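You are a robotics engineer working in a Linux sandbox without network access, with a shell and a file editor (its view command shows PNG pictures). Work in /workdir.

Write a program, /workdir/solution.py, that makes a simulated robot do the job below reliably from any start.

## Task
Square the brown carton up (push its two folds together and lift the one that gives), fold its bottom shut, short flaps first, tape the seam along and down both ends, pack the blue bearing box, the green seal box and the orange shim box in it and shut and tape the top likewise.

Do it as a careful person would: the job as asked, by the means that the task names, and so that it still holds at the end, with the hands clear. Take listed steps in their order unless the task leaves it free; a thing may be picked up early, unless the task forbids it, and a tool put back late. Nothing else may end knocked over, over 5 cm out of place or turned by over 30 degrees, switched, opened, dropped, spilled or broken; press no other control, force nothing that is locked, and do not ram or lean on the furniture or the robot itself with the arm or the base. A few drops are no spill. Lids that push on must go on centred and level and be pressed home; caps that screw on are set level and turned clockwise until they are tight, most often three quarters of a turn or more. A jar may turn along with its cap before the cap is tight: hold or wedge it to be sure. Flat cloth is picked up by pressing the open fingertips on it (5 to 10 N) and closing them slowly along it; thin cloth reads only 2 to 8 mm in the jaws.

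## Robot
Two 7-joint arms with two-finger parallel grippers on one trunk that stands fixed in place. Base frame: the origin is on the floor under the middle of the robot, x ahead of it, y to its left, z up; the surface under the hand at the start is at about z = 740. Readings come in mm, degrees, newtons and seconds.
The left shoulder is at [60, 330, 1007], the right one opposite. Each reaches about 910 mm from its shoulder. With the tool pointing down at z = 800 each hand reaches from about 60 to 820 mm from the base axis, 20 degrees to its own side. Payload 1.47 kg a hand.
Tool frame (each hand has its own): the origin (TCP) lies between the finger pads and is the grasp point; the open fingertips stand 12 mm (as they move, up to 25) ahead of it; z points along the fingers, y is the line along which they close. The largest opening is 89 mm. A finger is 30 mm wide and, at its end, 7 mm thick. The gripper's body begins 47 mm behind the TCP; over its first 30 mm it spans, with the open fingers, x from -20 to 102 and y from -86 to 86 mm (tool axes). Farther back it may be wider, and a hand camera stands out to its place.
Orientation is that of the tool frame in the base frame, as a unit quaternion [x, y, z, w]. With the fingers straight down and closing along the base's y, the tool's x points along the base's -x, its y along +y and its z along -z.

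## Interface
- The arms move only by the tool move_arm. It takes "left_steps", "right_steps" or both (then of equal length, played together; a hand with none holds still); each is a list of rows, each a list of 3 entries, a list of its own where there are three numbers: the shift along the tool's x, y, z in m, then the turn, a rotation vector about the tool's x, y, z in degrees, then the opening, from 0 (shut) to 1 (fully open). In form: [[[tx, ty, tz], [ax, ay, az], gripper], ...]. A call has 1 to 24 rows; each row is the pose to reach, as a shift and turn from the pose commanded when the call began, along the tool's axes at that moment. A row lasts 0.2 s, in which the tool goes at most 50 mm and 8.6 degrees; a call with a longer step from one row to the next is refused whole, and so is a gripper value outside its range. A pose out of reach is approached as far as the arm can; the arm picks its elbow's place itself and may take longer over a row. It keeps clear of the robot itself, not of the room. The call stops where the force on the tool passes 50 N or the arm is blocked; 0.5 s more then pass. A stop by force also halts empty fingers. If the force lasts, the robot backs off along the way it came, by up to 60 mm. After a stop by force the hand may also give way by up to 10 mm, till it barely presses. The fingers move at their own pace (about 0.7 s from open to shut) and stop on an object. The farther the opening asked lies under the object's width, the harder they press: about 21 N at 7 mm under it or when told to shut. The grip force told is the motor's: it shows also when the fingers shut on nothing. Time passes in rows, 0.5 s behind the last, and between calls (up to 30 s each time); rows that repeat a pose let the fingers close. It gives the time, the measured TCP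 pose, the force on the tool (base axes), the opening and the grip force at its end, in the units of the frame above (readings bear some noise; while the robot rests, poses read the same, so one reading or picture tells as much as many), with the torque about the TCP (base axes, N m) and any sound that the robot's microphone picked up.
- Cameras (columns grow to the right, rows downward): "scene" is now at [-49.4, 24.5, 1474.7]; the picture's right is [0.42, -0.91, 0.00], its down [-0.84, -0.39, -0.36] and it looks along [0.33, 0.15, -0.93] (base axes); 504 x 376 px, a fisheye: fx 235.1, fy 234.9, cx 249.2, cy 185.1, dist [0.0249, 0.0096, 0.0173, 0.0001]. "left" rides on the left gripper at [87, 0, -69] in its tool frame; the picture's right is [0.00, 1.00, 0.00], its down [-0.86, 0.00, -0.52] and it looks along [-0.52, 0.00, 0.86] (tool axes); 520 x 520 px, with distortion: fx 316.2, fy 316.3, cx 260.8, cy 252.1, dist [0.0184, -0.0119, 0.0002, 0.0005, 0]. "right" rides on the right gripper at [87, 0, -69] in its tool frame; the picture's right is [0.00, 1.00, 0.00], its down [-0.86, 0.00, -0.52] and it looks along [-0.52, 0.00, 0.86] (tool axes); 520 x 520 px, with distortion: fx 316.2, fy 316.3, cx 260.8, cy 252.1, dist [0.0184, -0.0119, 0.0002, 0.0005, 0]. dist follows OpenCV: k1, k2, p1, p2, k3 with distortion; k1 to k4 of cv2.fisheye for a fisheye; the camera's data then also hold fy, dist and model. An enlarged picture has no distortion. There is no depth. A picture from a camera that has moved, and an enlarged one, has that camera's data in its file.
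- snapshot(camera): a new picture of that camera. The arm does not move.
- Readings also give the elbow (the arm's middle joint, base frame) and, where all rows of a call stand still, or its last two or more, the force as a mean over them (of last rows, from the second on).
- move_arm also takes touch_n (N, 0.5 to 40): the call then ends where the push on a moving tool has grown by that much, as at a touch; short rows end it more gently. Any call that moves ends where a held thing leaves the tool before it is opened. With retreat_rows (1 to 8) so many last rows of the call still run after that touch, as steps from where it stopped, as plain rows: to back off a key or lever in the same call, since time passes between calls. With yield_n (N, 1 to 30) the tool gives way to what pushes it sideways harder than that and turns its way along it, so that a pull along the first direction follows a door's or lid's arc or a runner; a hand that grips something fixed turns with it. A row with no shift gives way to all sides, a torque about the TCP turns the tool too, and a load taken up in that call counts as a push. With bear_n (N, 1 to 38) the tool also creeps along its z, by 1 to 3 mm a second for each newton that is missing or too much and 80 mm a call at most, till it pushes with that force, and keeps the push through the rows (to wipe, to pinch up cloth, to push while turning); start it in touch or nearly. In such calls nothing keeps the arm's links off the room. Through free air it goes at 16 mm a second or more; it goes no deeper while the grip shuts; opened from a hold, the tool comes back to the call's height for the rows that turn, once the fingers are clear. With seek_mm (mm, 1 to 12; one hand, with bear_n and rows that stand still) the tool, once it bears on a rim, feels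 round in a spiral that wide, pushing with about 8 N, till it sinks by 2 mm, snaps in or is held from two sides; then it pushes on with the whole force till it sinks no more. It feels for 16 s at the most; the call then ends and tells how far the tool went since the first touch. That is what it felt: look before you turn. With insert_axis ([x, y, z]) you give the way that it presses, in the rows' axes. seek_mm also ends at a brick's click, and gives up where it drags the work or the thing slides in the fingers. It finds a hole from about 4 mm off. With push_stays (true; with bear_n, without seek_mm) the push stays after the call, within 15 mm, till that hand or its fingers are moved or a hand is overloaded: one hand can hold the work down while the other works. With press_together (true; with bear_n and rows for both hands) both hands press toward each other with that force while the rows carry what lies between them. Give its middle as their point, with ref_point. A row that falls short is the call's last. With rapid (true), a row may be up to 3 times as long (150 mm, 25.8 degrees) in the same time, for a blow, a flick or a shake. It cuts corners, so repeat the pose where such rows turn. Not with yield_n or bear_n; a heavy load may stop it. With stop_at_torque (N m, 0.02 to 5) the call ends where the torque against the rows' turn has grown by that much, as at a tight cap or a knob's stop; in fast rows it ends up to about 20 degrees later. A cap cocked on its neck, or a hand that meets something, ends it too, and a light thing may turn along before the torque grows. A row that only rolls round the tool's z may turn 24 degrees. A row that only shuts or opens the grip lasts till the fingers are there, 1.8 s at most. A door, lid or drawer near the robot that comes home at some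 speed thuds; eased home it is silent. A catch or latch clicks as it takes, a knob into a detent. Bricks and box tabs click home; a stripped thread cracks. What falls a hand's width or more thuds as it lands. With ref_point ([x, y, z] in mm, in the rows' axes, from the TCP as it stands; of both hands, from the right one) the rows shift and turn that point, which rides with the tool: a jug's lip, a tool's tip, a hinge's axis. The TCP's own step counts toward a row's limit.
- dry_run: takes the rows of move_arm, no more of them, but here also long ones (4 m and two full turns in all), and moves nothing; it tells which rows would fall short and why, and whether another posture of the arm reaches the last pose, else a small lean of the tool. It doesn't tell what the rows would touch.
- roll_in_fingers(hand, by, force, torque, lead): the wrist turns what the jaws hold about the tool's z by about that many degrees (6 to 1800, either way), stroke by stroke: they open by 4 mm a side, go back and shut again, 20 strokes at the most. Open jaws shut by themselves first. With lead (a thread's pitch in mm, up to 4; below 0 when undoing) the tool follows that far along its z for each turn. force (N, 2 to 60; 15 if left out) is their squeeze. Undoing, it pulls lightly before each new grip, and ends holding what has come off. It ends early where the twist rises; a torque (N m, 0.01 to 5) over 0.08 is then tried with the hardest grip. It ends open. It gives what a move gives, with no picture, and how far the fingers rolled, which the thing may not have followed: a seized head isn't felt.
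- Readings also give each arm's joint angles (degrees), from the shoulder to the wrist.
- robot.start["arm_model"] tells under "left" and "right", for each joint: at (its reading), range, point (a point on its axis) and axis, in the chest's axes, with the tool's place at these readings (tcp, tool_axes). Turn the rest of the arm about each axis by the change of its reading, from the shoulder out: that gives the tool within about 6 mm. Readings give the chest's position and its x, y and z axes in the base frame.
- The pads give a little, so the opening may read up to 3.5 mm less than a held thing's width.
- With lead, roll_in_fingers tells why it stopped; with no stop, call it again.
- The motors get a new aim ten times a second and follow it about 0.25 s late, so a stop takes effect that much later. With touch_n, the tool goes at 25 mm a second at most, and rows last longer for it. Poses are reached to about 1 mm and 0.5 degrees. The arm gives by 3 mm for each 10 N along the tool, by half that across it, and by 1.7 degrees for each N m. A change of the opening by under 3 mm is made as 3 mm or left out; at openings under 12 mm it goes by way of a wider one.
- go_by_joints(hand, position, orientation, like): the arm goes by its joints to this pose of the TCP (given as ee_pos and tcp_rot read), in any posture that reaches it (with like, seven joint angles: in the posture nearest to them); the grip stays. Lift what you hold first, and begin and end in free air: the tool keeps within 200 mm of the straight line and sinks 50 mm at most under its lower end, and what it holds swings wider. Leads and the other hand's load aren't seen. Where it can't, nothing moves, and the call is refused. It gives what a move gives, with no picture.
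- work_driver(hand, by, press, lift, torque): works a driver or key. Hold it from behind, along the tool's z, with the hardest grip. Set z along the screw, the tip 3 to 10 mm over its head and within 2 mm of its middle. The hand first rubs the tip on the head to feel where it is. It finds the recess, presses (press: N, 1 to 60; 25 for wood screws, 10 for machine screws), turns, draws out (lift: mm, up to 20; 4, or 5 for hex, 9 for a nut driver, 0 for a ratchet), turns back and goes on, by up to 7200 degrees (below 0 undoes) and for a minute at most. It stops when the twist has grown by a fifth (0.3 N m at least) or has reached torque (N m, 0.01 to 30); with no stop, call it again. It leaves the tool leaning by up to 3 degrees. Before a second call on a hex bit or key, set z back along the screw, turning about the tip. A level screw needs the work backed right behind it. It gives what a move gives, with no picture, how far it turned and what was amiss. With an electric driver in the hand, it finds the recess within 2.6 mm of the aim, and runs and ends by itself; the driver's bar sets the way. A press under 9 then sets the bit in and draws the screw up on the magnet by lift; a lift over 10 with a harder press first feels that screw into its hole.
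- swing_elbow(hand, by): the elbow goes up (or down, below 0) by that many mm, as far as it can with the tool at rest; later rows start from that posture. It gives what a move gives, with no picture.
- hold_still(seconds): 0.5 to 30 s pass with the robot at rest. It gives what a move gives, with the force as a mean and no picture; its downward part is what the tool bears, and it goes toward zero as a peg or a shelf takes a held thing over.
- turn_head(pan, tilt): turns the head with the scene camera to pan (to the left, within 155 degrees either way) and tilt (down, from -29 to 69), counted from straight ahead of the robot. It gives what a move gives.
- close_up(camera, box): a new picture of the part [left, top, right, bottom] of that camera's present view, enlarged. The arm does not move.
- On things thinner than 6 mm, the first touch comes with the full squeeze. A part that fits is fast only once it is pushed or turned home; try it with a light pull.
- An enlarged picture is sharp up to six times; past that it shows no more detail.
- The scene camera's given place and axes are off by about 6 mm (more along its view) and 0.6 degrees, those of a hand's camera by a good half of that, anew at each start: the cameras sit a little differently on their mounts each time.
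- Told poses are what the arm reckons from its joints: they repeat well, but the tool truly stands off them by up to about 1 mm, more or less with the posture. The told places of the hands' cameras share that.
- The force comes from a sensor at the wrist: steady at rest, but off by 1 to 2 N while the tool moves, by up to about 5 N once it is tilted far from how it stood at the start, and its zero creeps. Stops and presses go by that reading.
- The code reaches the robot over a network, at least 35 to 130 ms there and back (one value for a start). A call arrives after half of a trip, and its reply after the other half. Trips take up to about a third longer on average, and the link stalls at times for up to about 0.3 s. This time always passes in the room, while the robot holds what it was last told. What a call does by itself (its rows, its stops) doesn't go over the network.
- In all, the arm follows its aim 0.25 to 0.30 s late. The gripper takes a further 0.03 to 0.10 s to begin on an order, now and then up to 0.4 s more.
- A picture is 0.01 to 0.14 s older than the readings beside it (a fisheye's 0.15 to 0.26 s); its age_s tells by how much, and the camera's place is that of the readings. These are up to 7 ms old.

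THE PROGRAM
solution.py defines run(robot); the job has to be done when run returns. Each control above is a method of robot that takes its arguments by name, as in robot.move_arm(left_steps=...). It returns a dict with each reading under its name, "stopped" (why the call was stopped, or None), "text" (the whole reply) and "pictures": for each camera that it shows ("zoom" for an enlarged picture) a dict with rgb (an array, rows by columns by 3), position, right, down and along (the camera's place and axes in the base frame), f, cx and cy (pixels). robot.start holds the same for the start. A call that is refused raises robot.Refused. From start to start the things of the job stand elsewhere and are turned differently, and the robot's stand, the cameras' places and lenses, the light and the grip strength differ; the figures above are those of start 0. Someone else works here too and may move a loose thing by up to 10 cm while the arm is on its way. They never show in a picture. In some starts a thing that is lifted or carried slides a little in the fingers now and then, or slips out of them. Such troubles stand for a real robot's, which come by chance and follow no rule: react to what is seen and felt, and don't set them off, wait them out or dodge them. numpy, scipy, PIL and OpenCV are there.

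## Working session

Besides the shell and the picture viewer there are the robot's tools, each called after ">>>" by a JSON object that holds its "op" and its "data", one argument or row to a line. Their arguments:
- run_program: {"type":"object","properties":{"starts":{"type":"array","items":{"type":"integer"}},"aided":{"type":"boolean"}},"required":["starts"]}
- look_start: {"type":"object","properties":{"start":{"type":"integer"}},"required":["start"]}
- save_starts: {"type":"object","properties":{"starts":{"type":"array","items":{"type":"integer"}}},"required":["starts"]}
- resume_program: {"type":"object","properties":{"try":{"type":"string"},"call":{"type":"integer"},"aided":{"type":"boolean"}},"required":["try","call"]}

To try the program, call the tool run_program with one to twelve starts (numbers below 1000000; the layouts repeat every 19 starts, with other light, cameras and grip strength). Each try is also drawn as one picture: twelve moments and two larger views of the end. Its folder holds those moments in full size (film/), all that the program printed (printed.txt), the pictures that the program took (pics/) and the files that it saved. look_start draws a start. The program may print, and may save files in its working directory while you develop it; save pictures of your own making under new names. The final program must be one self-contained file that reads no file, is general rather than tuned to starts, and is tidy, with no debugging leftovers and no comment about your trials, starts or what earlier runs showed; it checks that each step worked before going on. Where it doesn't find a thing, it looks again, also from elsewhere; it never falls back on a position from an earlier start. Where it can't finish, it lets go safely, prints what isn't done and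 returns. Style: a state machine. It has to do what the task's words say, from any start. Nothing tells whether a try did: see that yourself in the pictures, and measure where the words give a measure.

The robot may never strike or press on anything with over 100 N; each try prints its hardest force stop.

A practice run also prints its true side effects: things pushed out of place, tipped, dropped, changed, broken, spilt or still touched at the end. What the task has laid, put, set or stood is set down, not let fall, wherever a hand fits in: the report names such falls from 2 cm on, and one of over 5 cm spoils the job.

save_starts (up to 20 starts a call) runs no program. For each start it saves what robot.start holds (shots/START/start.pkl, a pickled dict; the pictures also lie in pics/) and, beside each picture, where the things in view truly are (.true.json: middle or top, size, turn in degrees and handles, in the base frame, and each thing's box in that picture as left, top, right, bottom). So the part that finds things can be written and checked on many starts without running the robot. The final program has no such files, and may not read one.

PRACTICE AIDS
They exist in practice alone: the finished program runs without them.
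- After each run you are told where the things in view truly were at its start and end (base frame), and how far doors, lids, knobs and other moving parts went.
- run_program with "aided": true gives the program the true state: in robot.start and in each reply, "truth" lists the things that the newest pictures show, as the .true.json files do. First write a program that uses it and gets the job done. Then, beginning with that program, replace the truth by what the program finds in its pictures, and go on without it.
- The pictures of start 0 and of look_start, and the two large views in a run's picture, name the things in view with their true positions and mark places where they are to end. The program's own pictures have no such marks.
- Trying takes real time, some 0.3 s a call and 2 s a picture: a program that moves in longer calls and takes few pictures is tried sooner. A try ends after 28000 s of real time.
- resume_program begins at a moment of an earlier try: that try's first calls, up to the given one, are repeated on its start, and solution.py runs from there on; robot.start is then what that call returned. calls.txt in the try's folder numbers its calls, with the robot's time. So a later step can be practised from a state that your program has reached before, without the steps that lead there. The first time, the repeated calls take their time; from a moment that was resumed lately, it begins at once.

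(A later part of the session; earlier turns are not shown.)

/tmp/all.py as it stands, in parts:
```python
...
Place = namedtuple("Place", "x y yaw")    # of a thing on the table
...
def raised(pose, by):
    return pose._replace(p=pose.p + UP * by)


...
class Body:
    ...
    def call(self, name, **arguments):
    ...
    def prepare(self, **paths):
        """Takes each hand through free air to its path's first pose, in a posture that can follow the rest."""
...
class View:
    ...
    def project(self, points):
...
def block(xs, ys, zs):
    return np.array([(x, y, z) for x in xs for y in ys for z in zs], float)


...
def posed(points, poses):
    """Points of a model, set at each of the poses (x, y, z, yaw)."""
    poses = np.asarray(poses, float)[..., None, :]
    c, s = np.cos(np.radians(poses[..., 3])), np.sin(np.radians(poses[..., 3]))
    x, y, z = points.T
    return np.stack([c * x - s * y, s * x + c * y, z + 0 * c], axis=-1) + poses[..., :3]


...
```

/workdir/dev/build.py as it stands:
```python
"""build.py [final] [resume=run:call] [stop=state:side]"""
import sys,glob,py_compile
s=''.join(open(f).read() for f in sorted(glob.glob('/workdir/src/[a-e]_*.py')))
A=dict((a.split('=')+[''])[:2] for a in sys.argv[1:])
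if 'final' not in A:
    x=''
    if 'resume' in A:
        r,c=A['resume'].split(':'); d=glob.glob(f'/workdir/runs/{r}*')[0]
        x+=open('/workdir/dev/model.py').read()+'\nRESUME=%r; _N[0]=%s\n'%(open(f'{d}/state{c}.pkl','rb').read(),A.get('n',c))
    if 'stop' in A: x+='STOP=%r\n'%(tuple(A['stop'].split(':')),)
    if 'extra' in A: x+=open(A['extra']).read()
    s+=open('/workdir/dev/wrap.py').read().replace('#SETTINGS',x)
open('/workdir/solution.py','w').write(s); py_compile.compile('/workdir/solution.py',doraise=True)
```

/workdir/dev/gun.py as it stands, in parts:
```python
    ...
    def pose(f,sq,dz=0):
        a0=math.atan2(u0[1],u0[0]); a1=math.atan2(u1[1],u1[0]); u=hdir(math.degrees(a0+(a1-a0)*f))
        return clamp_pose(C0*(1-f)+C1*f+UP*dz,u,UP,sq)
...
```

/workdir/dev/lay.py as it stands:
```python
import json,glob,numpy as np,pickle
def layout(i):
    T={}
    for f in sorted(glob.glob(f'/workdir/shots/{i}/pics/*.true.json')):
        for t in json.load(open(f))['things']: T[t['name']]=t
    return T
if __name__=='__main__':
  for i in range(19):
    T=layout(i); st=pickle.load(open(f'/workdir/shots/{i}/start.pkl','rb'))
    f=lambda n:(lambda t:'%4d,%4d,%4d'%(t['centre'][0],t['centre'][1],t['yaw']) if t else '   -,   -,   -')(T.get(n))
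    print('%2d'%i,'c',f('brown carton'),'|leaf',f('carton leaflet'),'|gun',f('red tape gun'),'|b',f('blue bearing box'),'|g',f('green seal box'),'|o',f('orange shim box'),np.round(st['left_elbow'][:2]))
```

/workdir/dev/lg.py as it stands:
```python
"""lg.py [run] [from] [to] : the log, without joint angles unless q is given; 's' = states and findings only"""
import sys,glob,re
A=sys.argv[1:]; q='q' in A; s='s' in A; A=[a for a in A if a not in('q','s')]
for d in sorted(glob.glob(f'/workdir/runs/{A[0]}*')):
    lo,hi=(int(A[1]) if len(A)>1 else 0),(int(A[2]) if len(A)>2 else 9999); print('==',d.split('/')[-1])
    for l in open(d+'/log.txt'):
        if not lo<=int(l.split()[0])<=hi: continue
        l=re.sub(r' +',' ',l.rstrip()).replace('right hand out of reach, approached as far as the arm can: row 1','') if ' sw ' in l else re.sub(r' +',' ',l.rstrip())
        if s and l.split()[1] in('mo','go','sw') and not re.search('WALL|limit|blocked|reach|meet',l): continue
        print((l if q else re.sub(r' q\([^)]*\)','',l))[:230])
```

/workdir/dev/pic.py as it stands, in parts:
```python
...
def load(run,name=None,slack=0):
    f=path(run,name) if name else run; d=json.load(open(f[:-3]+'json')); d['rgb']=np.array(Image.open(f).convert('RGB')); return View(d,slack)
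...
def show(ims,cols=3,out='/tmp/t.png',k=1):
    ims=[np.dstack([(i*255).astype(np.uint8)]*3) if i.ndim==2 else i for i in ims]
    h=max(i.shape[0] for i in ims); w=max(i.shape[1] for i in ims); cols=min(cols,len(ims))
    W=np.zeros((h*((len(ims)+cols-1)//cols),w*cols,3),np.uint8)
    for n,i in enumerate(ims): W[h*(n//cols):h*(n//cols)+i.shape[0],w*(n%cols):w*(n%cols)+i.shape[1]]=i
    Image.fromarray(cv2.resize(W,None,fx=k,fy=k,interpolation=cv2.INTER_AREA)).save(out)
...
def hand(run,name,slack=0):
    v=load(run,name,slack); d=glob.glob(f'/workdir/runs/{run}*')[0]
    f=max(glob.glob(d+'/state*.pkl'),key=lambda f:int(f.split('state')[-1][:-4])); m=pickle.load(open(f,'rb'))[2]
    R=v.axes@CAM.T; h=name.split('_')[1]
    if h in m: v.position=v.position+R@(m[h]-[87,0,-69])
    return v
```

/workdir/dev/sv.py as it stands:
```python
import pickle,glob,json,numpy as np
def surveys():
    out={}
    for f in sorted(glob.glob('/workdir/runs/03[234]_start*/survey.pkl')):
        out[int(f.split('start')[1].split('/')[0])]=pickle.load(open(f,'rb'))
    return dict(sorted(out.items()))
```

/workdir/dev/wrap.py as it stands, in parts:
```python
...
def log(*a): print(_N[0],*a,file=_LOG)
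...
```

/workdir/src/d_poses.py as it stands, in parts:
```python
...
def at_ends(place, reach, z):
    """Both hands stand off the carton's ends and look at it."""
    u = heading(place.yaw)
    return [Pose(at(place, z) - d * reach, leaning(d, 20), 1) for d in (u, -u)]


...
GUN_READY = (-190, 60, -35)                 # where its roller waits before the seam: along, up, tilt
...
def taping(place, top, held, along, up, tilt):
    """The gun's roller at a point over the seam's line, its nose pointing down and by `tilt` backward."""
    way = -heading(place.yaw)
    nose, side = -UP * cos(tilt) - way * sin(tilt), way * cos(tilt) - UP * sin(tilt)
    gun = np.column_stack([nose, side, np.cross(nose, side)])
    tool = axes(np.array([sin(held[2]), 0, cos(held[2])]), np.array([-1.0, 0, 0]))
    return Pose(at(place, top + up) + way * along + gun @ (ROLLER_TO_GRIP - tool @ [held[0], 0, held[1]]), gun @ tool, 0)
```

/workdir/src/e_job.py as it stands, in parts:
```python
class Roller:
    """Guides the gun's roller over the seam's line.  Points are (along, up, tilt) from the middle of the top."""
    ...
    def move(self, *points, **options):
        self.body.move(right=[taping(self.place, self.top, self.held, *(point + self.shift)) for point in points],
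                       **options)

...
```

View /workdir/runs/043_start14/film.png

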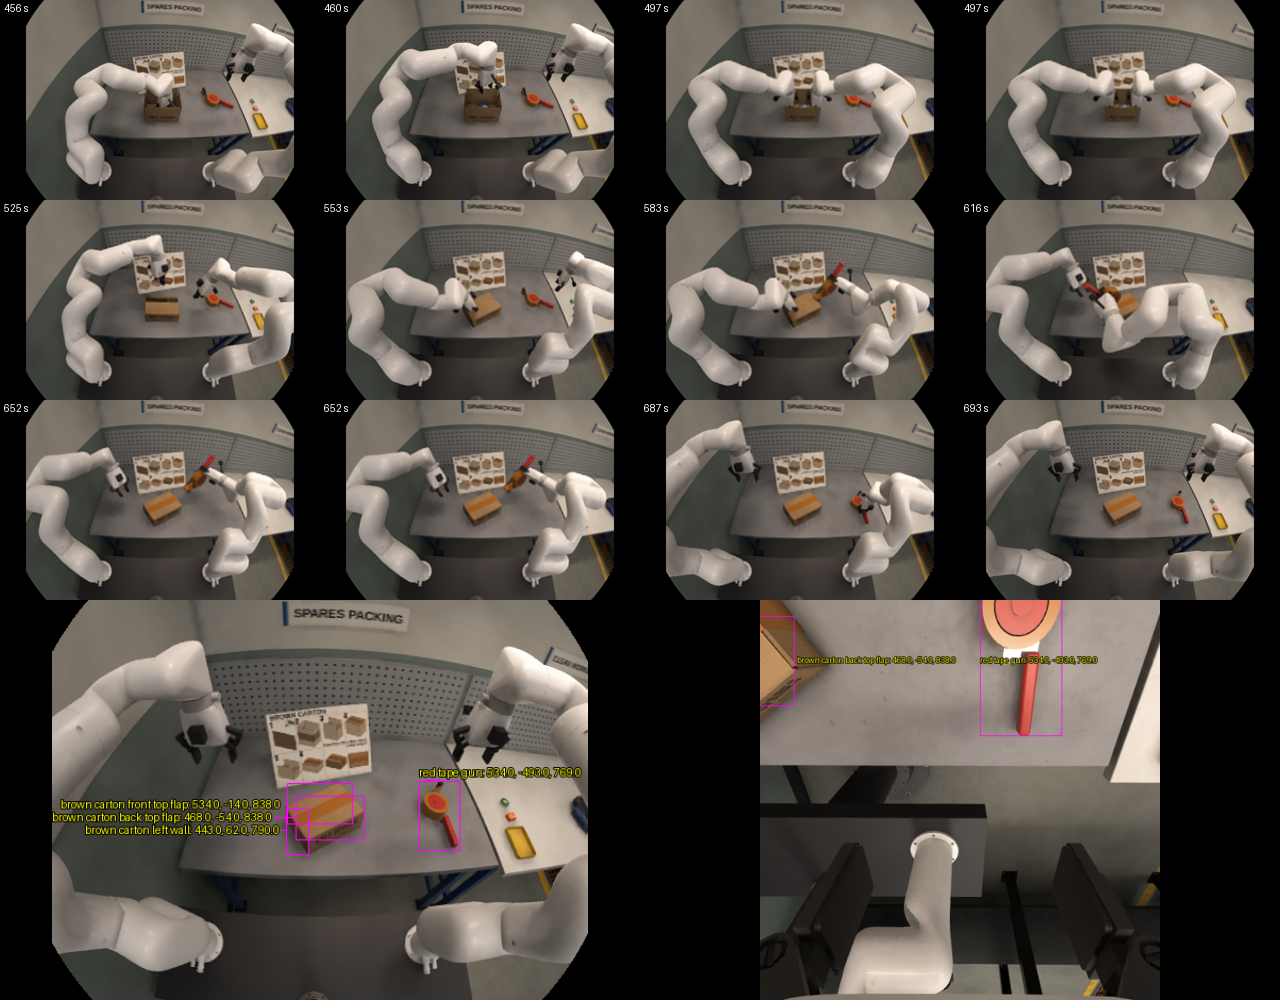

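```bash
cd /workdir; python3 -c "
exec(open('dev/pic.py').read())
a=np.clip(load('043','419_left').rgb[130:420,120:410].astype(float)*2.2,0,255).astype(np.uint8)
b=np.clip(load('043','420_right').rgb[130:420,120:410].astype(float)*1.3,0,255).astype(np.uint8)
show([a,b],2,k=2.5)"; cat dev/tp.py | head -60
```

```text
import sys; sys.path.insert(0,'/workdir/dev'); V=sys.argv[1:]; sys.argv=['x']
exec(open('/workdir/dev/fake.py').read().split("if __name__")[0])
def trial(x,y,top,var):
    r=Fake(14,{}); b=Body(r); r.state='a'; place=Place(x,y,-60)
    r.q['left']=np.array([17,14,-20,90,23,100,36.]); r.q['right']=np.array([-14,27,-9,107,16,46,87.])
    for h in HANDS: r.cmd[h]=r.arms[h].forward(r.q[h])[:2]
    b.reply=r.reply(); b.settle(*HANDS); a=r.arms['right']
    T=lambda *P:[taping(place,top,GUN_GRIP,*p) for p in P]; draw=lambda *P:b.move(right=T(*P)); up=lambda:b.raise_elbow('right')
    way, far = -heading(place.yaw), heading(place.yaw + 90)
    def beside(along,out,u): return tips_on(at(place, top + u) + way * along + far * out, UP, leaning(-heading(place.yaw + 115), 27), 0.5)
    b.move(left=[beside(200,120,90)]); r.log.clear()
    try:
        lift=gun_lift(); ready=taping(place,top,GUN_GRIP,-190,60,-35); b.move(right=lift[:1]); up(); b.move(right=lift[1:]+[ready]); up()
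        draw((-150,40,-30),(-150,-55,-40),(-116,-55,-40),(-116,-4,-40),(-105,14,-15))
        P={'old':((-100,9,-10),(-60,9,5),(-28,9,9),(40,9,20),(70,9,32),(100,9,45)),'low':((-100,9,-15),(-60,9,-22),(-28,9,-22),(40,9,-15),(70,9,15),(100,9,45))}[var[:3]]
        m=99
        for i,p in enumerate(P):
            if str(i) in var[3:]: up()
            draw(p); m=min(m,b.joints('right')[1])
        draw((110,10,55)); b.move(left=[beside(60,98,50),beside(60,58,-6)]); draw((124,2,58),(116,-60,58)); qf=b.joints('right'); draw((120,-60,38),(160,-60,38)); b.move(left=[beside(60,78,40),beside(200,120,90)])
    except Trouble: return 'FAIL'
    o=''
    for P in(((160,30,38),(150,30,-50),(-150,30,-50)),((160,30,38),(100,30,20),(-60,30,5)),((160,70,38),(0,70,10),(-113,70,-15)),((160,70,38),(0,130,10),(-113,130,-15))):
        q=b.joints('right'); w=99
        for ps in subdivide([b.pose['right']],[T(*P)+[ready]],16,3)[0]:
            q=a.solve(ps,q,25)
            if q is None: break
            w=min(w,np.minimum(q-a.low,a.high-q).min())
        o+=' -' if q is None else ' %d(%d,%d,%d)'%(w,*q[:3])
    L=r.log['a']; return 'q1min%d lim%d links%d mast%d f(%d,%d,%d) '%(m,L['limr'],L['links'],L['mast'],*qf[:3])+o
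import io,contextlib
for var in V:
    print(var)
    for top,x,y in((914,463,-25),(914,463,-5),(914,480,-15),(914,495,-25),(914,495,-5),(843,463,-15),(843,495,-15)):
        with contextlib.redirect_stdout(io.StringIO()): o=trial(x,y,top,var)
        print(' ',top,x,y,o)
```

View /tmp/t.png

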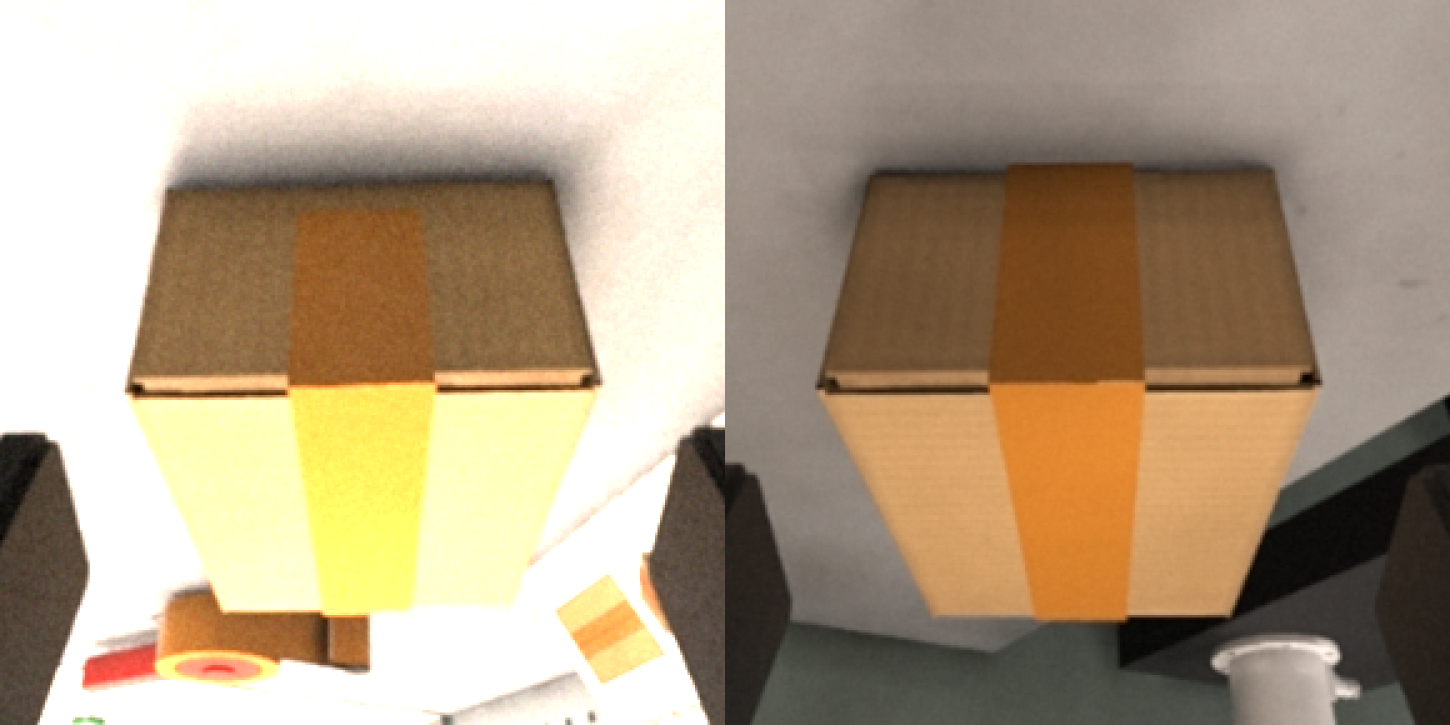

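```bash
cd /workdir; for f in runs/*/log.txt runs/*/printed.txt; do grep -H -n -B2 "snap" $f 2>/dev/null | grep -v snapshot | sed -E 's/ +/ /g; s/ q\([^)]*\)//g; s#runs/##; s#_start[0-9]+/[a-z]+.txt##' | cut -c1-170; done | head -70; cat dev/gun2.py | head -50
```

```text
037-91-147 STATE let_go bottom 247.5
037-92-148 mo l(451,64,990) F(38,-10,-16) w49 
037:93:149 mo r(344,220,1082) F(-34,6,-10) w22 snap right hand out of reach, approached as far as the arm can: row 2 (row 2: the arm would meet the other arm; sho
039-27-132 mo r(533,-73,1110) F(0,0,-4) w22 
039-28-133 mo r(504,-24,1113) F(0,0,-4) w22 
039:29:134 mo l(461,61,948) F(0,0,0) w48 snap, rip
--
039-50-150 TROUBLE stopped in row 8 (right hand): the arm was blocked (hand on the other arm); the commanded pose is now the measured one
039-51-150 STATE let_go bottom 251.7
039:52:151 mo l(491,89,1016) F(2,1,-1) w66 stopped in row 3 (left hand): the arm was blocked (upper arm on the ot snap
040-62-167 mo r(365,196,1025) F(-1,2,-4) w22 
040-63-168 mo r(366,195,977) F(-2,4,-3) w22 rip
040:64:169 mo r(391,148,1021) F(-2,4,-1) w22 snap
041-43-165 mo r(361,196,1026) F(-1,2,-3) w22 
041-44-166 mo r(362,195,978) F(-1,3,-3) w22 
041:45:167 mo r(389,149,1022) F(-2,4,-2) w22 snap
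043-55-321 mo r(624,-261,902) F(3,-4,-3) w22 rip
043-56-322 mo r(624,-260,902) F(3,-5,-3) w22 
043:57:323 mo r(623,-259,934) F(3,-5,-4) w22 rip, snap, rip
--
043-84-350 mo r(363,188,951) F(-2,5,-2) w22 
043-85-351 mo r(364,188,928) F(-3,5,-3) w22 rip
043:86:352 mo r(364,187,902) F(-3,5,-3) w22 snap, rip
043:87:353 mo r(390,142,948) F(-4,7,1) w22 snap
026-25-14 (121, -60, 52) [124.8 -61. ] [ 4. -3.6] c=([438, -94, 864], -44.0, 90)
026-26-15 (121, -60, 46) [123.8 -61.3] [ 3.3 -4.2] 
026:27: heard: snap
028-35- got = runpy.run_path("solution.py")["run"](Robot())
028-36- File "solution.py", line 408, in run
028:37: b.joints('right',G+UP*200,R,b.qpick); gunstate(b,True); b.snap('right')
030-52-49 (120, -60, 50) [123.3 -61.4] [ 2.5 -3.7] 
030-53-50 (120, -60, 44) [123. -61.1] [ 2.4 -3.8] 
030:54: heard: snap
GX=-42; PSI=7; SPOT=np.array([540,-530,769.]); SYAW=60
def set_grip(psi):
    global GRIP_R,GRIP_P
    GRIP_R=frame([sind(psi),0,cosd(psi)],x=[-1,0,0]); GRIP_P=np.array([GX-141,19-52,-4.])
def flat(G,yaw,r=0):
    a=hdir(yaw); A=rot(a,-r)@np.column_stack([a,np.cross(a,UP),-UP])
    return (G+UP*(29*cosd(r)+82*sind(r)-29)+A[:,2]*GRIP_P[2],A@GRIP_R)
def tilt_path():
    z=hdir(SYAW-78)
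    return [flat(SPOT,SYAW,r) for r in(0,10,20,30,40)]+[(np.array([620,-440,1020.]),rot(z,80)@frame(z,x=UP))]
def pick2(b,O,yaw):
    set_grip(PSI); a=hdir(yaw); G=O+a*GX+np.cross(a,UP)*19; p,R=flat(G,yaw); b.home=(G,yaw)
    q=natural('right',p+UP*200,R); q[2]=-20; q[0]+=14; q[6]=150
    q,e=b.K['right'].ik(p+UP*200,R,q)
    b.joints('right',p+UP*200,R,q); print(q,b.r['right_joint angles'])
    b.move(right=[(p+UP*60,R,0.5)],hold=1)
    b.move(right=[(p,)],step=15,hold=1)
    b.move(right=[(p,None,0)],hold=3); b.holding=True
    b.snap('right'); print('grip',b.r['right_gripper_force'],b.r['clock']); gunstate(b,True)
    b.move(right=[flat(SPOT,SYAW)],step=20,astep=6); b.call('swing_elbow',hand='right',by=200); gunstate(b,True); print(b.r['right_joint angles'])
def ready(b,C,t):
    b.move(right=tilt_path()+[gun_pose(C-t*190+UP*60,t,-35)],step=48,astep=8)
    gunstate(b,True); print(b.r['right_joint angles']); b.call('swing_elbow',hand='right',by=200); print(b.r['right_joint angles']); b.snap('right')
def put_back(b,C,t):
    b.move(right=[gun_pose(C-t*190+UP*60,t,-35)]); b.call('swing_elbow',hand='right',by=200)
    b.move(right=tilt_path()[::-1],step=48,astep=8,hold=1); gunstate(b,True); print(b.r['right_joint angles'])
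    b.move(right=[flat(*b.home)],step=20,astep=6,hold=1); print(b.r['right_joint angles']); b.holding=False
    b.move(right=[(None,None,0.5)],hold=3); b.move(right=[(b.P['right']+UP*150,)])
```

```bash
cd /workdir; python3 -c "
exec(open('dev/pic.py').read())
a=load('043','360_right').rgb; b=load('043','370_right').rgb
show([a,b],2,k=1.4)"; ls runs/043*/film
```

```text
00_456s.png
01_460s.png
02_497s.png
03_497s.png
04_525s.png
05_553s.png
06_583s.png
07_616s.png
08_652s.png
09_652s.png
10_687s.png
11_693s.png
```

View /tmp/t.png

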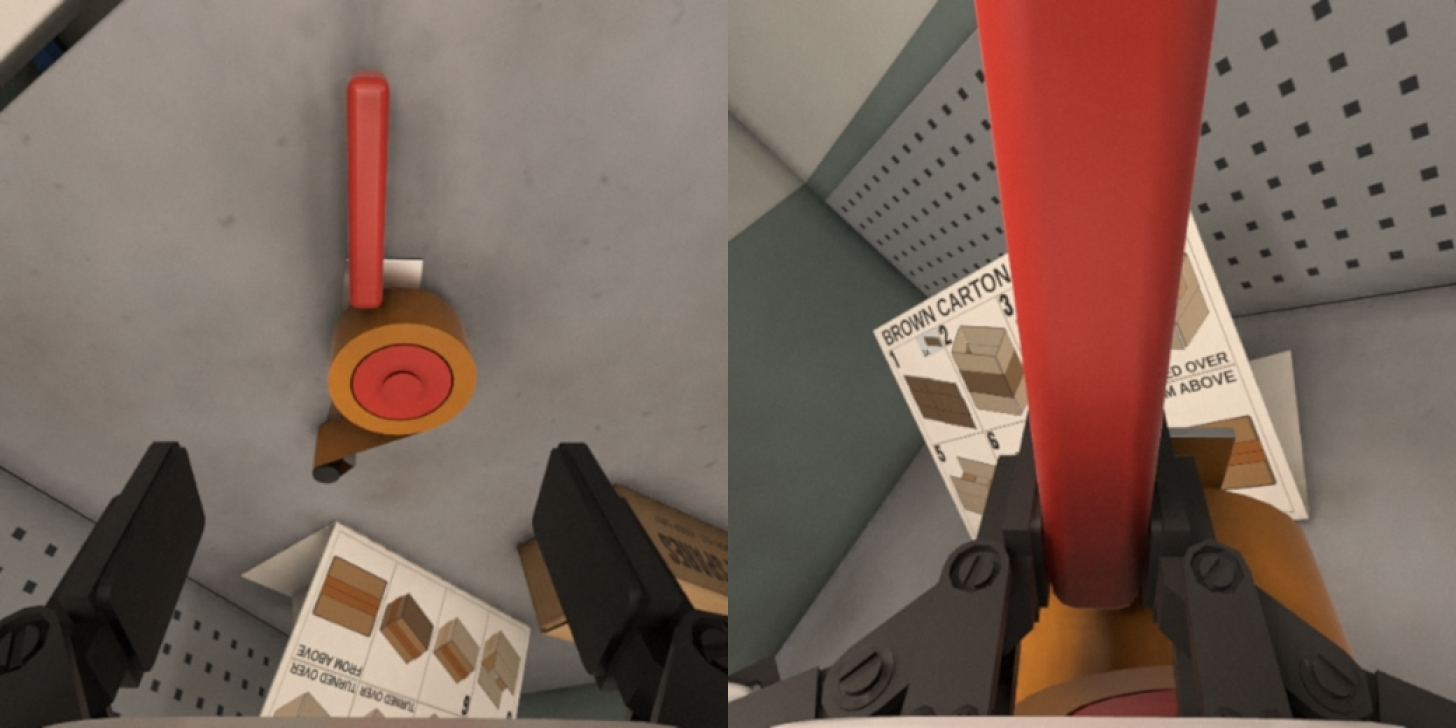

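```bash
cd /workdir; cat > /tmp/m.py <<'E'
exec(open('/workdir/dev/pic.py').read())
ims=[]
for run,l,r,pl,top in(('040','217_left','218_right',Place(499,-30,-59),914),('041','215_left','216_right',Place(498,-28,-59),914),('043','419_left','420_right',Place(500,-34,-59),840)):
    for n,e in((l,-1),(r,1)):
        v=hand(run,n); ys=np.arange(-85,85,.5); zs=top-np.arange(-10,110,.5)
        P=posed(block([e*114],ys,zs),(pl.x,pl.y,0,pl.yaw)); px=v.project(P).reshape(len(ys),len(zs),2).transpose(1,0,2)
        im=cv2.remap(v.rgb,px.astype(np.float32),None,cv2.INTER_LINEAR).astype(float); im=np.clip(im*110/np.median(im),0,255).astype(np.uint8).copy()
        for d in range(0,101,10): cv2.line(im,(0,20+2*d),(30 if d%50 else 70,20+2*d),(0,255,0),1)
        ims.append(im)
show([ims[i] for i in(0,2,4,1,3,5)],3,k=1.3)
E
python3 /tmp/m.py
```

```text
(no output)
```

View /tmp/t.png

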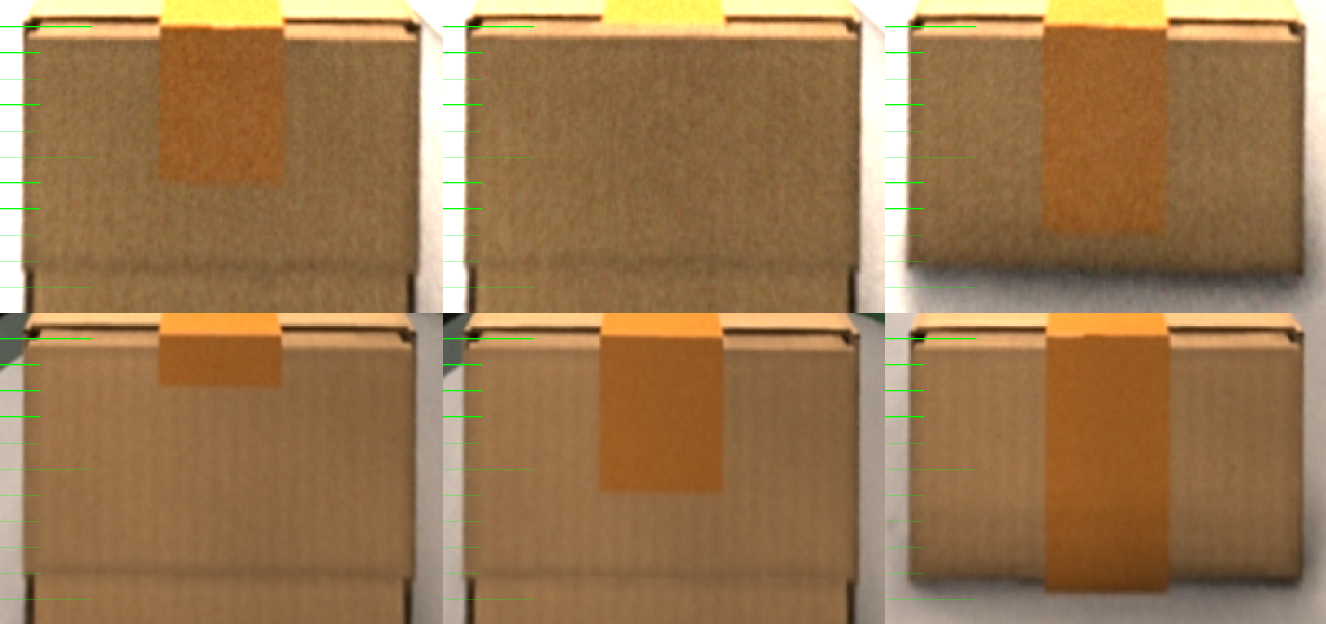

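```bash
cd /workdir; cat > /tmp/x1.py <<'E'
_roll=Roller.roll
def _roll2(s,*p,**k):
    if p[:2]==(-119,-25):
        for u in range(-55,-25,3): log('up',u); s.move((-119,u,-40),step=3,dwell=1)
    if p[:2]==(113,-60):
        for u in range(-38,-60,-3):
            s.body.heard=''; log('up',u); s.move((113,u,58),step=3,dwell=1)
            if 'snap' in s.body.heard: break
        s.move((150,u,58),step=5); s.move((150,40,58)); s.body.move(right=[taping(s.place,s.top,s.held,*q) for q in((160,36,36),(100,36,20),(-60,36,5),GUN_READY)])
        s.body.move(left=[raised(s.body.pose['left'],80)]); s.body.prepare(left=[at_ends(s.place,213,938)[0]]); s.body.call('snapshot',camera='left'); raise SystemExit
    _roll(s,*p,**k)
Roller.roll=_roll2
E
python3 dev/build.py resume=043:302 extra=/tmp/x1.py; sed -n '300,304p' runs/043*/calls.txt
```

```text
300 541.8 s move_arm
301 541.8 s snapshot
302 541.9 s snapshot
303 543.7 s go_by_joints
304 544.7 s move_arm
```

>>> {"op": "resume_program", "data": {
  "try": "043_start14",
  "call": 302,
  "aided": true
}}

```text
start 14: the program ran to its end; ended at 663 s after 73 calls; force stops 0; side effects: sp gun is still touched; picture: runs/044_start14/film.png
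truly, at the start (base frame, mm): brown carton middle [520.0, -17.0, 742.0], turned -88.0 degrees; blue bearing box middle [411.0, 273.0, 758.0], turned 81.0 degrees; brown carton inside top [478.0, -19.0, 818.0], turned -88.0 degrees; green seal box middle [598.0, 271.0, 750.0], turned 84.0 degrees; orange shim box middle [378.0, 175.0, 752.0], turned 175.0 degrees; brown carton back wall middle [526.0, -167.0, 751.0], turned to 178.0 degrees (shut 90.0, open 0.0); brown carton back top flap middle [612.0, -164.0, 751.0], turned to 0.0 degrees (shut 90.0, open 0.0); brown carton back bottom flap middle [440.0, -171.0, 751.0], turned to 0.0 degrees (shut 90.0, open 0.0); brown carton front top flap middle [606.0, -14.0, 742.0], turned to 0.0 degrees (shut 90.0, open 0.0); brown carton left wall middle [518.0, 18.0, 748.0], turned to 2.0 degrees (shut 90.0, open 0.0); brown carton front bottom flap middle [433.0, -21.0, 742.0], turned to 0.0 degrees (shut 90.0, open 0.0); brown carton left top flap middle [601.0, 21.0, 748.0], turned to 0.0 degrees (shut 90.0, open 0.0); brown carton left bottom flap middle [436.0, 14.0, 748.0], turned to 0.0 degrees (shut 90.0, open 0.0); carton leaflet middle [822.0, -24.0, 873.0], turned -75.0 degrees; red tape gun middle [534.0, -492.0, 769.0], turned 1.0 degrees
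truly, at the end (base frame, mm): brown carton middle [565.0, 7.0, 790.0], turned -59.0 degrees; red tape gun middle [654.0, -303.0, 986.0], turned 118.0 degrees; brown carton left top flap middle [461.0, 31.0, 834.0], turned to 90.0 degrees (shut 90.0, open 0.0); brown carton left wall middle [442.0, 64.0, 790.0], turned to 89.8 degrees (shut 90.0, open 0.0); brown carton back top flap middle [466.0, -52.0, 838.0], turned to 90.0 degrees (shut 90.0, open 0.0); brown carton front top flap middle [532.0, -13.0, 838.0], turned to 90.3 degrees (shut 90.0, open 0.0); brown carton back wall middle [433.0, -72.0, 790.0], turned to 90.2 degrees (shut 90.0, open 0.0); carton leaflet middle [822.0, -24.0, 873.0], turned -75.0 degrees
truly, parts that move: brown carton back wall turns from 90 (shut) to 0 (open) degrees: 178 at the start, 90.2 to 178 on the way, 90.2 at the end; brown carton back top flap turns from 90 (shut) to 0 (open) degrees: 0 at the start, -0.8 to 90.3 on the way, 90 at the end; brown carton back bottom flap turns from 90 (shut) to 0 (open) degrees: 0 at the start, 0 to 90 on the way, 90 at the end; brown carton front top flap turns from 90 (shut) to 0 (open) degrees: 0 at the start, 0 to 90.3 on the way, 90.3 at the end; brown carton left wall turns from 90 (shut) to 0 (open) degrees: 2 at the start, 2 to 89.8 on the way, 89.8 at the end; brown carton front bottom flap turns from 90 (shut) to 0 (open) degrees: 0 at the start, 0 to 90.1 on the way, 90 at the end; brown carton left top flap turns from 90 (shut) to 0 (open) degrees: 0 at the start, 0 to 147.5 on the way, 90 at the end; brown carton left bottom flap turns from 90 (shut) to 0 (open) degrees: 0 at the start, 0 to 89.8 on the way, 89.7 at the end
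```

```bash
cd /workdir; python3 dev/lg.py 044 320 400| cut -c1-140 | awk '/ up /{u=$3; next} {print u, $0; u=""}'; f=$(ls runs/044*/pics/*_left.png | tail -1); n=$(basename $f .png); python3 - <<E
exec(open('/workdir/dev/pic.py').read())
v=hand('044','$n'); pl=Place(498.5,-32.5,-59); top=840; e=-1
ys=np.arange(-85,85,.5); zs=top-np.arange(-10,110,.5)
P=posed(block([e*114],ys,zs),(pl.x,pl.y,0,pl.yaw)); px=v.project(P).reshape(len(ys),len(zs),2).transpose(1,0,2)
im=cv2.remap(v.rgb,px.astype(np.float32),None,cv2.INTER_LINEAR).astype(float); im=np.clip(im*110/np.median(im),0,255).astype(np.uint8).copy()
for d in range(0,101,10): cv2.line(im,(0,20+2*d),(30 if d%50 else 70,20+2*d),(0,255,0),1)
show([im],1,k=1.5)
E
```

```text
 == 044_start14
 320 jaws [-30.9 -7.6 7.3]
 321 mo r(633,-273,900) F(1,0,-3) w22
 322 mo r(626,-260,900) F(2,-2,-3) w22
 323 mo r(625,-260,900) F(3,-4,-3) w22 rip
 324 mo r(624,-259,900) F(4,-5,-3) w22
-55 325 mo r(623,-258,903) F(4,-5,-4) w22
-52 326 mo r(623,-258,906) F(3,-5,-4) w22 rip
-49 327 mo r(623,-258,909) F(4,-5,-4) w22
-46 328 mo r(623,-258,912) F(4,-5,-4) w22
-43 329 mo r(623,-258,915) F(3,-6,-3) w22
-40 330 mo r(623,-258,918) F(3,-5,-4) w22 snap, rip
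-37 331 mo r(624,-258,921) F(3,-5,-4) w22
-34 332 mo r(623,-257,924) F(3,-5,-4) w22
-31 333 mo r(623,-258,927) F(3,-5,-4) w22 rip
-28 334 mo r(623,-257,930) F(3,-5,-4) w22
 335 mo r(623,-258,933) F(4,-5,-4) w22
 336 mo r(623,-258,953) F(4,-5,-4) w22 rip
 337 mo r(611,-236,988) F(2,-2,1) w22 rip
 338 mo r(593,-204,1013) F(1,-1,-2) w22
 339 mo r(593,-205,1013) F(1,-1,-2) w22
 340 mo r(574,-170,1027) F(1,-1,3) w22
 341 mo r(534,-101,1036) F(1,-1,4) w22 rip, rip
 342 mo r(507,-56,1037) F(1,-1,4) w22 rip, rip
 343 mo l(463,26,873) F(0,0,0) w50 stopped in row 4 (left hand): the held thing left the tool; the comman
 344 mo l(462,26,875) F(0,0,0) w50
 345 mo l(504,212,956) F(-1,0,0) w44
 346 mo r(506,-54,1037) F(1,-1,1) w22
 347 mo r(506,-54,1037) F(1,-1,3) w22
 348 sw r(506,-54,1037) F(1,-1,3) w22 
 349 mo r(481,-10,1037) F(0,0,5) w22 rip
 350 sw r(481,-10,1037) F(0,-1,4) w22 
 351 mo r(454,37,1034) F(1,-1,4) w22 rip
 352 sw r(454,37,1034) F(1,-1,3) w22 
 353 mo r(420,95,1024) F(1,-1,3) w22 rip, rip
 354 sw r(420,96,1024) F(1,0,4) w22 
 355 mo r(393,142,1007) F(1,-1,4) w22 rip
 356 mo r(372,179,982) F(0,1,2) w22
 357 mo l(516,67,881) F(-1,0,0) w44
 358 mo l(516,67,866) F(-5,2,12) w45
 359 mo r(363,195,965) F(0,0,-4) w22
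 360 mo r(363,194,951) F(-2,4,-3) w22 rip
 361 mo r(364,192,950) F(-1,4,-3) w22
 362 mo r(364,192,951) F(-2,4,-3) w22
 363 mo r(365,190,952) F(-2,5,-3) w22
 364 mo r(365,189,951) F(-2,5,-3) w22
 365 mo r(366,188,928) F(-2,5,-3) w22 rip, rip
-38 366 mo r(365,188,926) F(-3,6,-3) w22
-41 367 mo r(366,188,922) F(-3,5,-3) w22
-44 368 mo r(366,188,920) F(-3,5,-3) w22 snap, rip
 369 mo r(351,216,919) F(0,0,-3) w22
 370 mo r(350,216,1003) F(0,0,-4) w22
 371 mo r(655,-312,1031) F(0,0,-4) w22 snap
 372 mo l(517,68,940) F(-1,0,0) w44
 373 go l(388,154,938) F(0,0,0) w44
 374 mo l(388,154,938) F(0,0,0) w89
```

View /tmp/t.png

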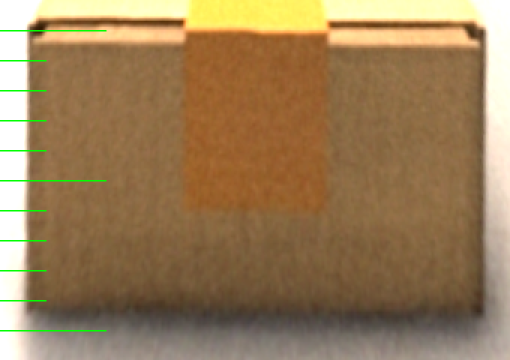

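```bash
cd /workdir; cp -r src /tmp/src_044; cat dev/fake.py | head -70
```

```text
import sys,pickle,time,glob; sys.path.insert(0,'/workdir/dev')
from sv import surveys
from lay import layout
exec(compile(''.join(open(f).read() for f in sorted(glob.glob('/workdir/src/[a-e]_*.py'))),'/tmp/all.py','exec'))
open('/tmp/all.py','w').write(''.join(open(f).read() for f in sorted(glob.glob('/workdir/src/[a-e]_*.py'))))
N={'blue':'blue bearing box','green':'green seal box','orange':'orange shim box'}
def balls(arm,q,g):
    p,R,pts,ax=arm.forward(q); B=[]
    for a,b,r,n in((pts[1],pts[2],55,6),(pts[2],pts[3],52,2),(pts[3],pts[4],48,8),(pts[4],pts[6],48,3),(pts[6],p-R[:,2]*90,42,3)):
        B+=[(*(a+(b-a)*f),r) for f in np.linspace(0,1,n)]
    B=[(*b[:3],b[3]+(8 if 6<=i<=9 else 0)) for i,b in enumerate(B)]
    w=45+40*g
    for l,r in(((0,w-10,-49),12),((0,10-w,-49),12),((0,28,-66),24),((0,-28,-66),24),((86,0,-78),20),((55,0,-85),18),((-36,0,-100),20),((0,g*44+4,0),12),((0,-g*44-4,0),12)):
        B.append((*(p+R@np.array(l,float)),r))
    return np.array(B)
def gunballs(p,R):
    L=[((x,0,4),14) for x in np.linspace(-19,100,6)]+[((-78+33*cos(k),27+33*sin(k),10),26) for k in range(0,360,45)]+[((-183,-33,25),24),((-150,-20,22),24)]
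    return np.array([(*(p+R@(np.array(l,float)*[1,SG,1])),r) for l,r in L])
SG=1
def swiv(arm,q):
    P=arm.forward(q)[2]; d=unit(P[4]-P[1]); e=P[3]-P[1]; e=unit(e-d*(e@d)); u=unit(UP-d*d[2])
    return math.degrees(math.atan2(np.cross(u,e)@d,u@e))
class Fake:
    class Refused(Exception): pass
    def __init__(s,i,T):
        s.start=pickle.load(open(f'/workdir/shots/{i}/start.pkl','rb')); s.arms={h:Arm(s.start,h) for h in HANDS}
        s.q={h:np.array(s.start[h+'_joint angles'],float) for h in HANDS}; s.g=dict.fromkeys(HANDS,1.)
        s.cmd={h:s.arms[h].forward(s.q[h])[:2] for h in HANDS}; s.leaf=T.get('carton leaflet'); s.log={}; s.state=''; s.clock=0; s.calls=0; s.gun=False; s.trace=False
    def reply(s,text=''):
        r=dict(stopped=None,text=text,heard='rip snap'); s.calls+=1
        for h in HANDS:
            p,R=s.cmd[h]; r.update({h+'_ee_pos':p,h+'_tcp_rot':Rotation.from_matrix(R).as_quat(),h+'_joint angles':s.q[h],h+'_width':s.g[h]*88.9,h+'_wrist_force':[0,5 if h=='left' else -5,10]})
        if s.trace: print(s.state,s.cmd['left'][0].round(),s.q['left'].round(),s.cmd['right'][0].round(),s.q['right'].round(),s.now)
        return r
    def note(s):
        B={h:balls(s.arms[h],s.q[h],s.g[h]) for h in HANDS}; m={}
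        m['links']=(np.linalg.norm(B['left'][:19,None,:3]-B['right'][None,:,:3],axis=2)-B['left'][:19,None,3]-B['right'][None,:,3]).min()
        if s.gun: B['right']=np.vstack([B['right'],gunballs(*s.cmd['right'])])
        for h in HANDS:
            a=s.arms[h]; mg=np.minimum(s.q[h]-a.low,a.high-s.q[h]); m['lim'+h[0]]=mg.min()
        m['wall']=425-s.arms['left'].elbow_out(s.q['left'])
        A=np.vstack([B['left'][3:],B['right'][3:]]); m['mast']=(np.hypot(A[:,0]+97,A[:,1])-A[:,3]).min()-48
        m['arms']=(np.linalg.norm(B['left'][:,None,:3]-B['right'][None,:,:3],axis=2)-B['left'][:,None,3]-B['right'][None,:,3]).min()
        if s.leaf:
            P=posed(block(np.arange(-210,211,15),[-96],np.arange(0,266,19))@np.array([[1,0,0],[0,1,0],[0,.5,1]]),(*s.leaf['centre'][:2],740,s.leaf['yaw']))
            m['leaf']=(np.linalg.norm(A[:,None,:3]-P[None],axis=2)-A[:,None,3]).min()
        L=s.log.setdefault(s.state,{}); s.now={k:round(v) for k,v in m.items() if v<60}
        for k,v in m.items(): L[k]=min(L.get(k,999),v)
    def move_arm(s,touch_n=None,**k):
        base=dict(s.cmd); text=''
        for i in range(len(next(iter(k.values())))):
            for name,rows in k.items():
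                h=name[:-6]; d,r,g=rows[i]; p=base[h][0]+base[h][1]@np.array(d)*1000; R=base[h][1]@Rotation.from_rotvec(r,degrees=True).as_matrix()
                for ps in subdivide([Pose(*s.cmd[h],0)],[[Pose(p,R,0)]],16,3)[0]:
                    q=s.arms[h].solve(ps,s.q[h],25)
                    if q is None: print('  IK fail',s.state,h,p.round(),s.q[h].round()); return s.reply('out of reach')
                    s.q[h]=q
                s.cmd[h]=(p,R); s.g[h]=g
            s.note(); s.clock+=.2
        s.clock+=.6
        return s.reply(text)
    def go_by_joints(s,hand,position,orientation,like):
        q0=s.q[hand]
        for f in np.linspace(0,1,12): s.q[hand]=q0+(np.array(like)-q0)*f; s.note()
        s.cmd[hand]=(np.array(position),Rotation.from_quat(orientation).as_matrix()); s.clock+=3.5
        s.log[s.state]['J']=s.log[s.state].get('J',0)+1
        return s.reply()
    def swing_elbow(s,hand,by):
        a=s.arms[hand]; q=s.q[hand]; pose=Pose(*s.cmd[hand],0); z0=a.forward(q)[2][3,2]
        for i in range(60):
```

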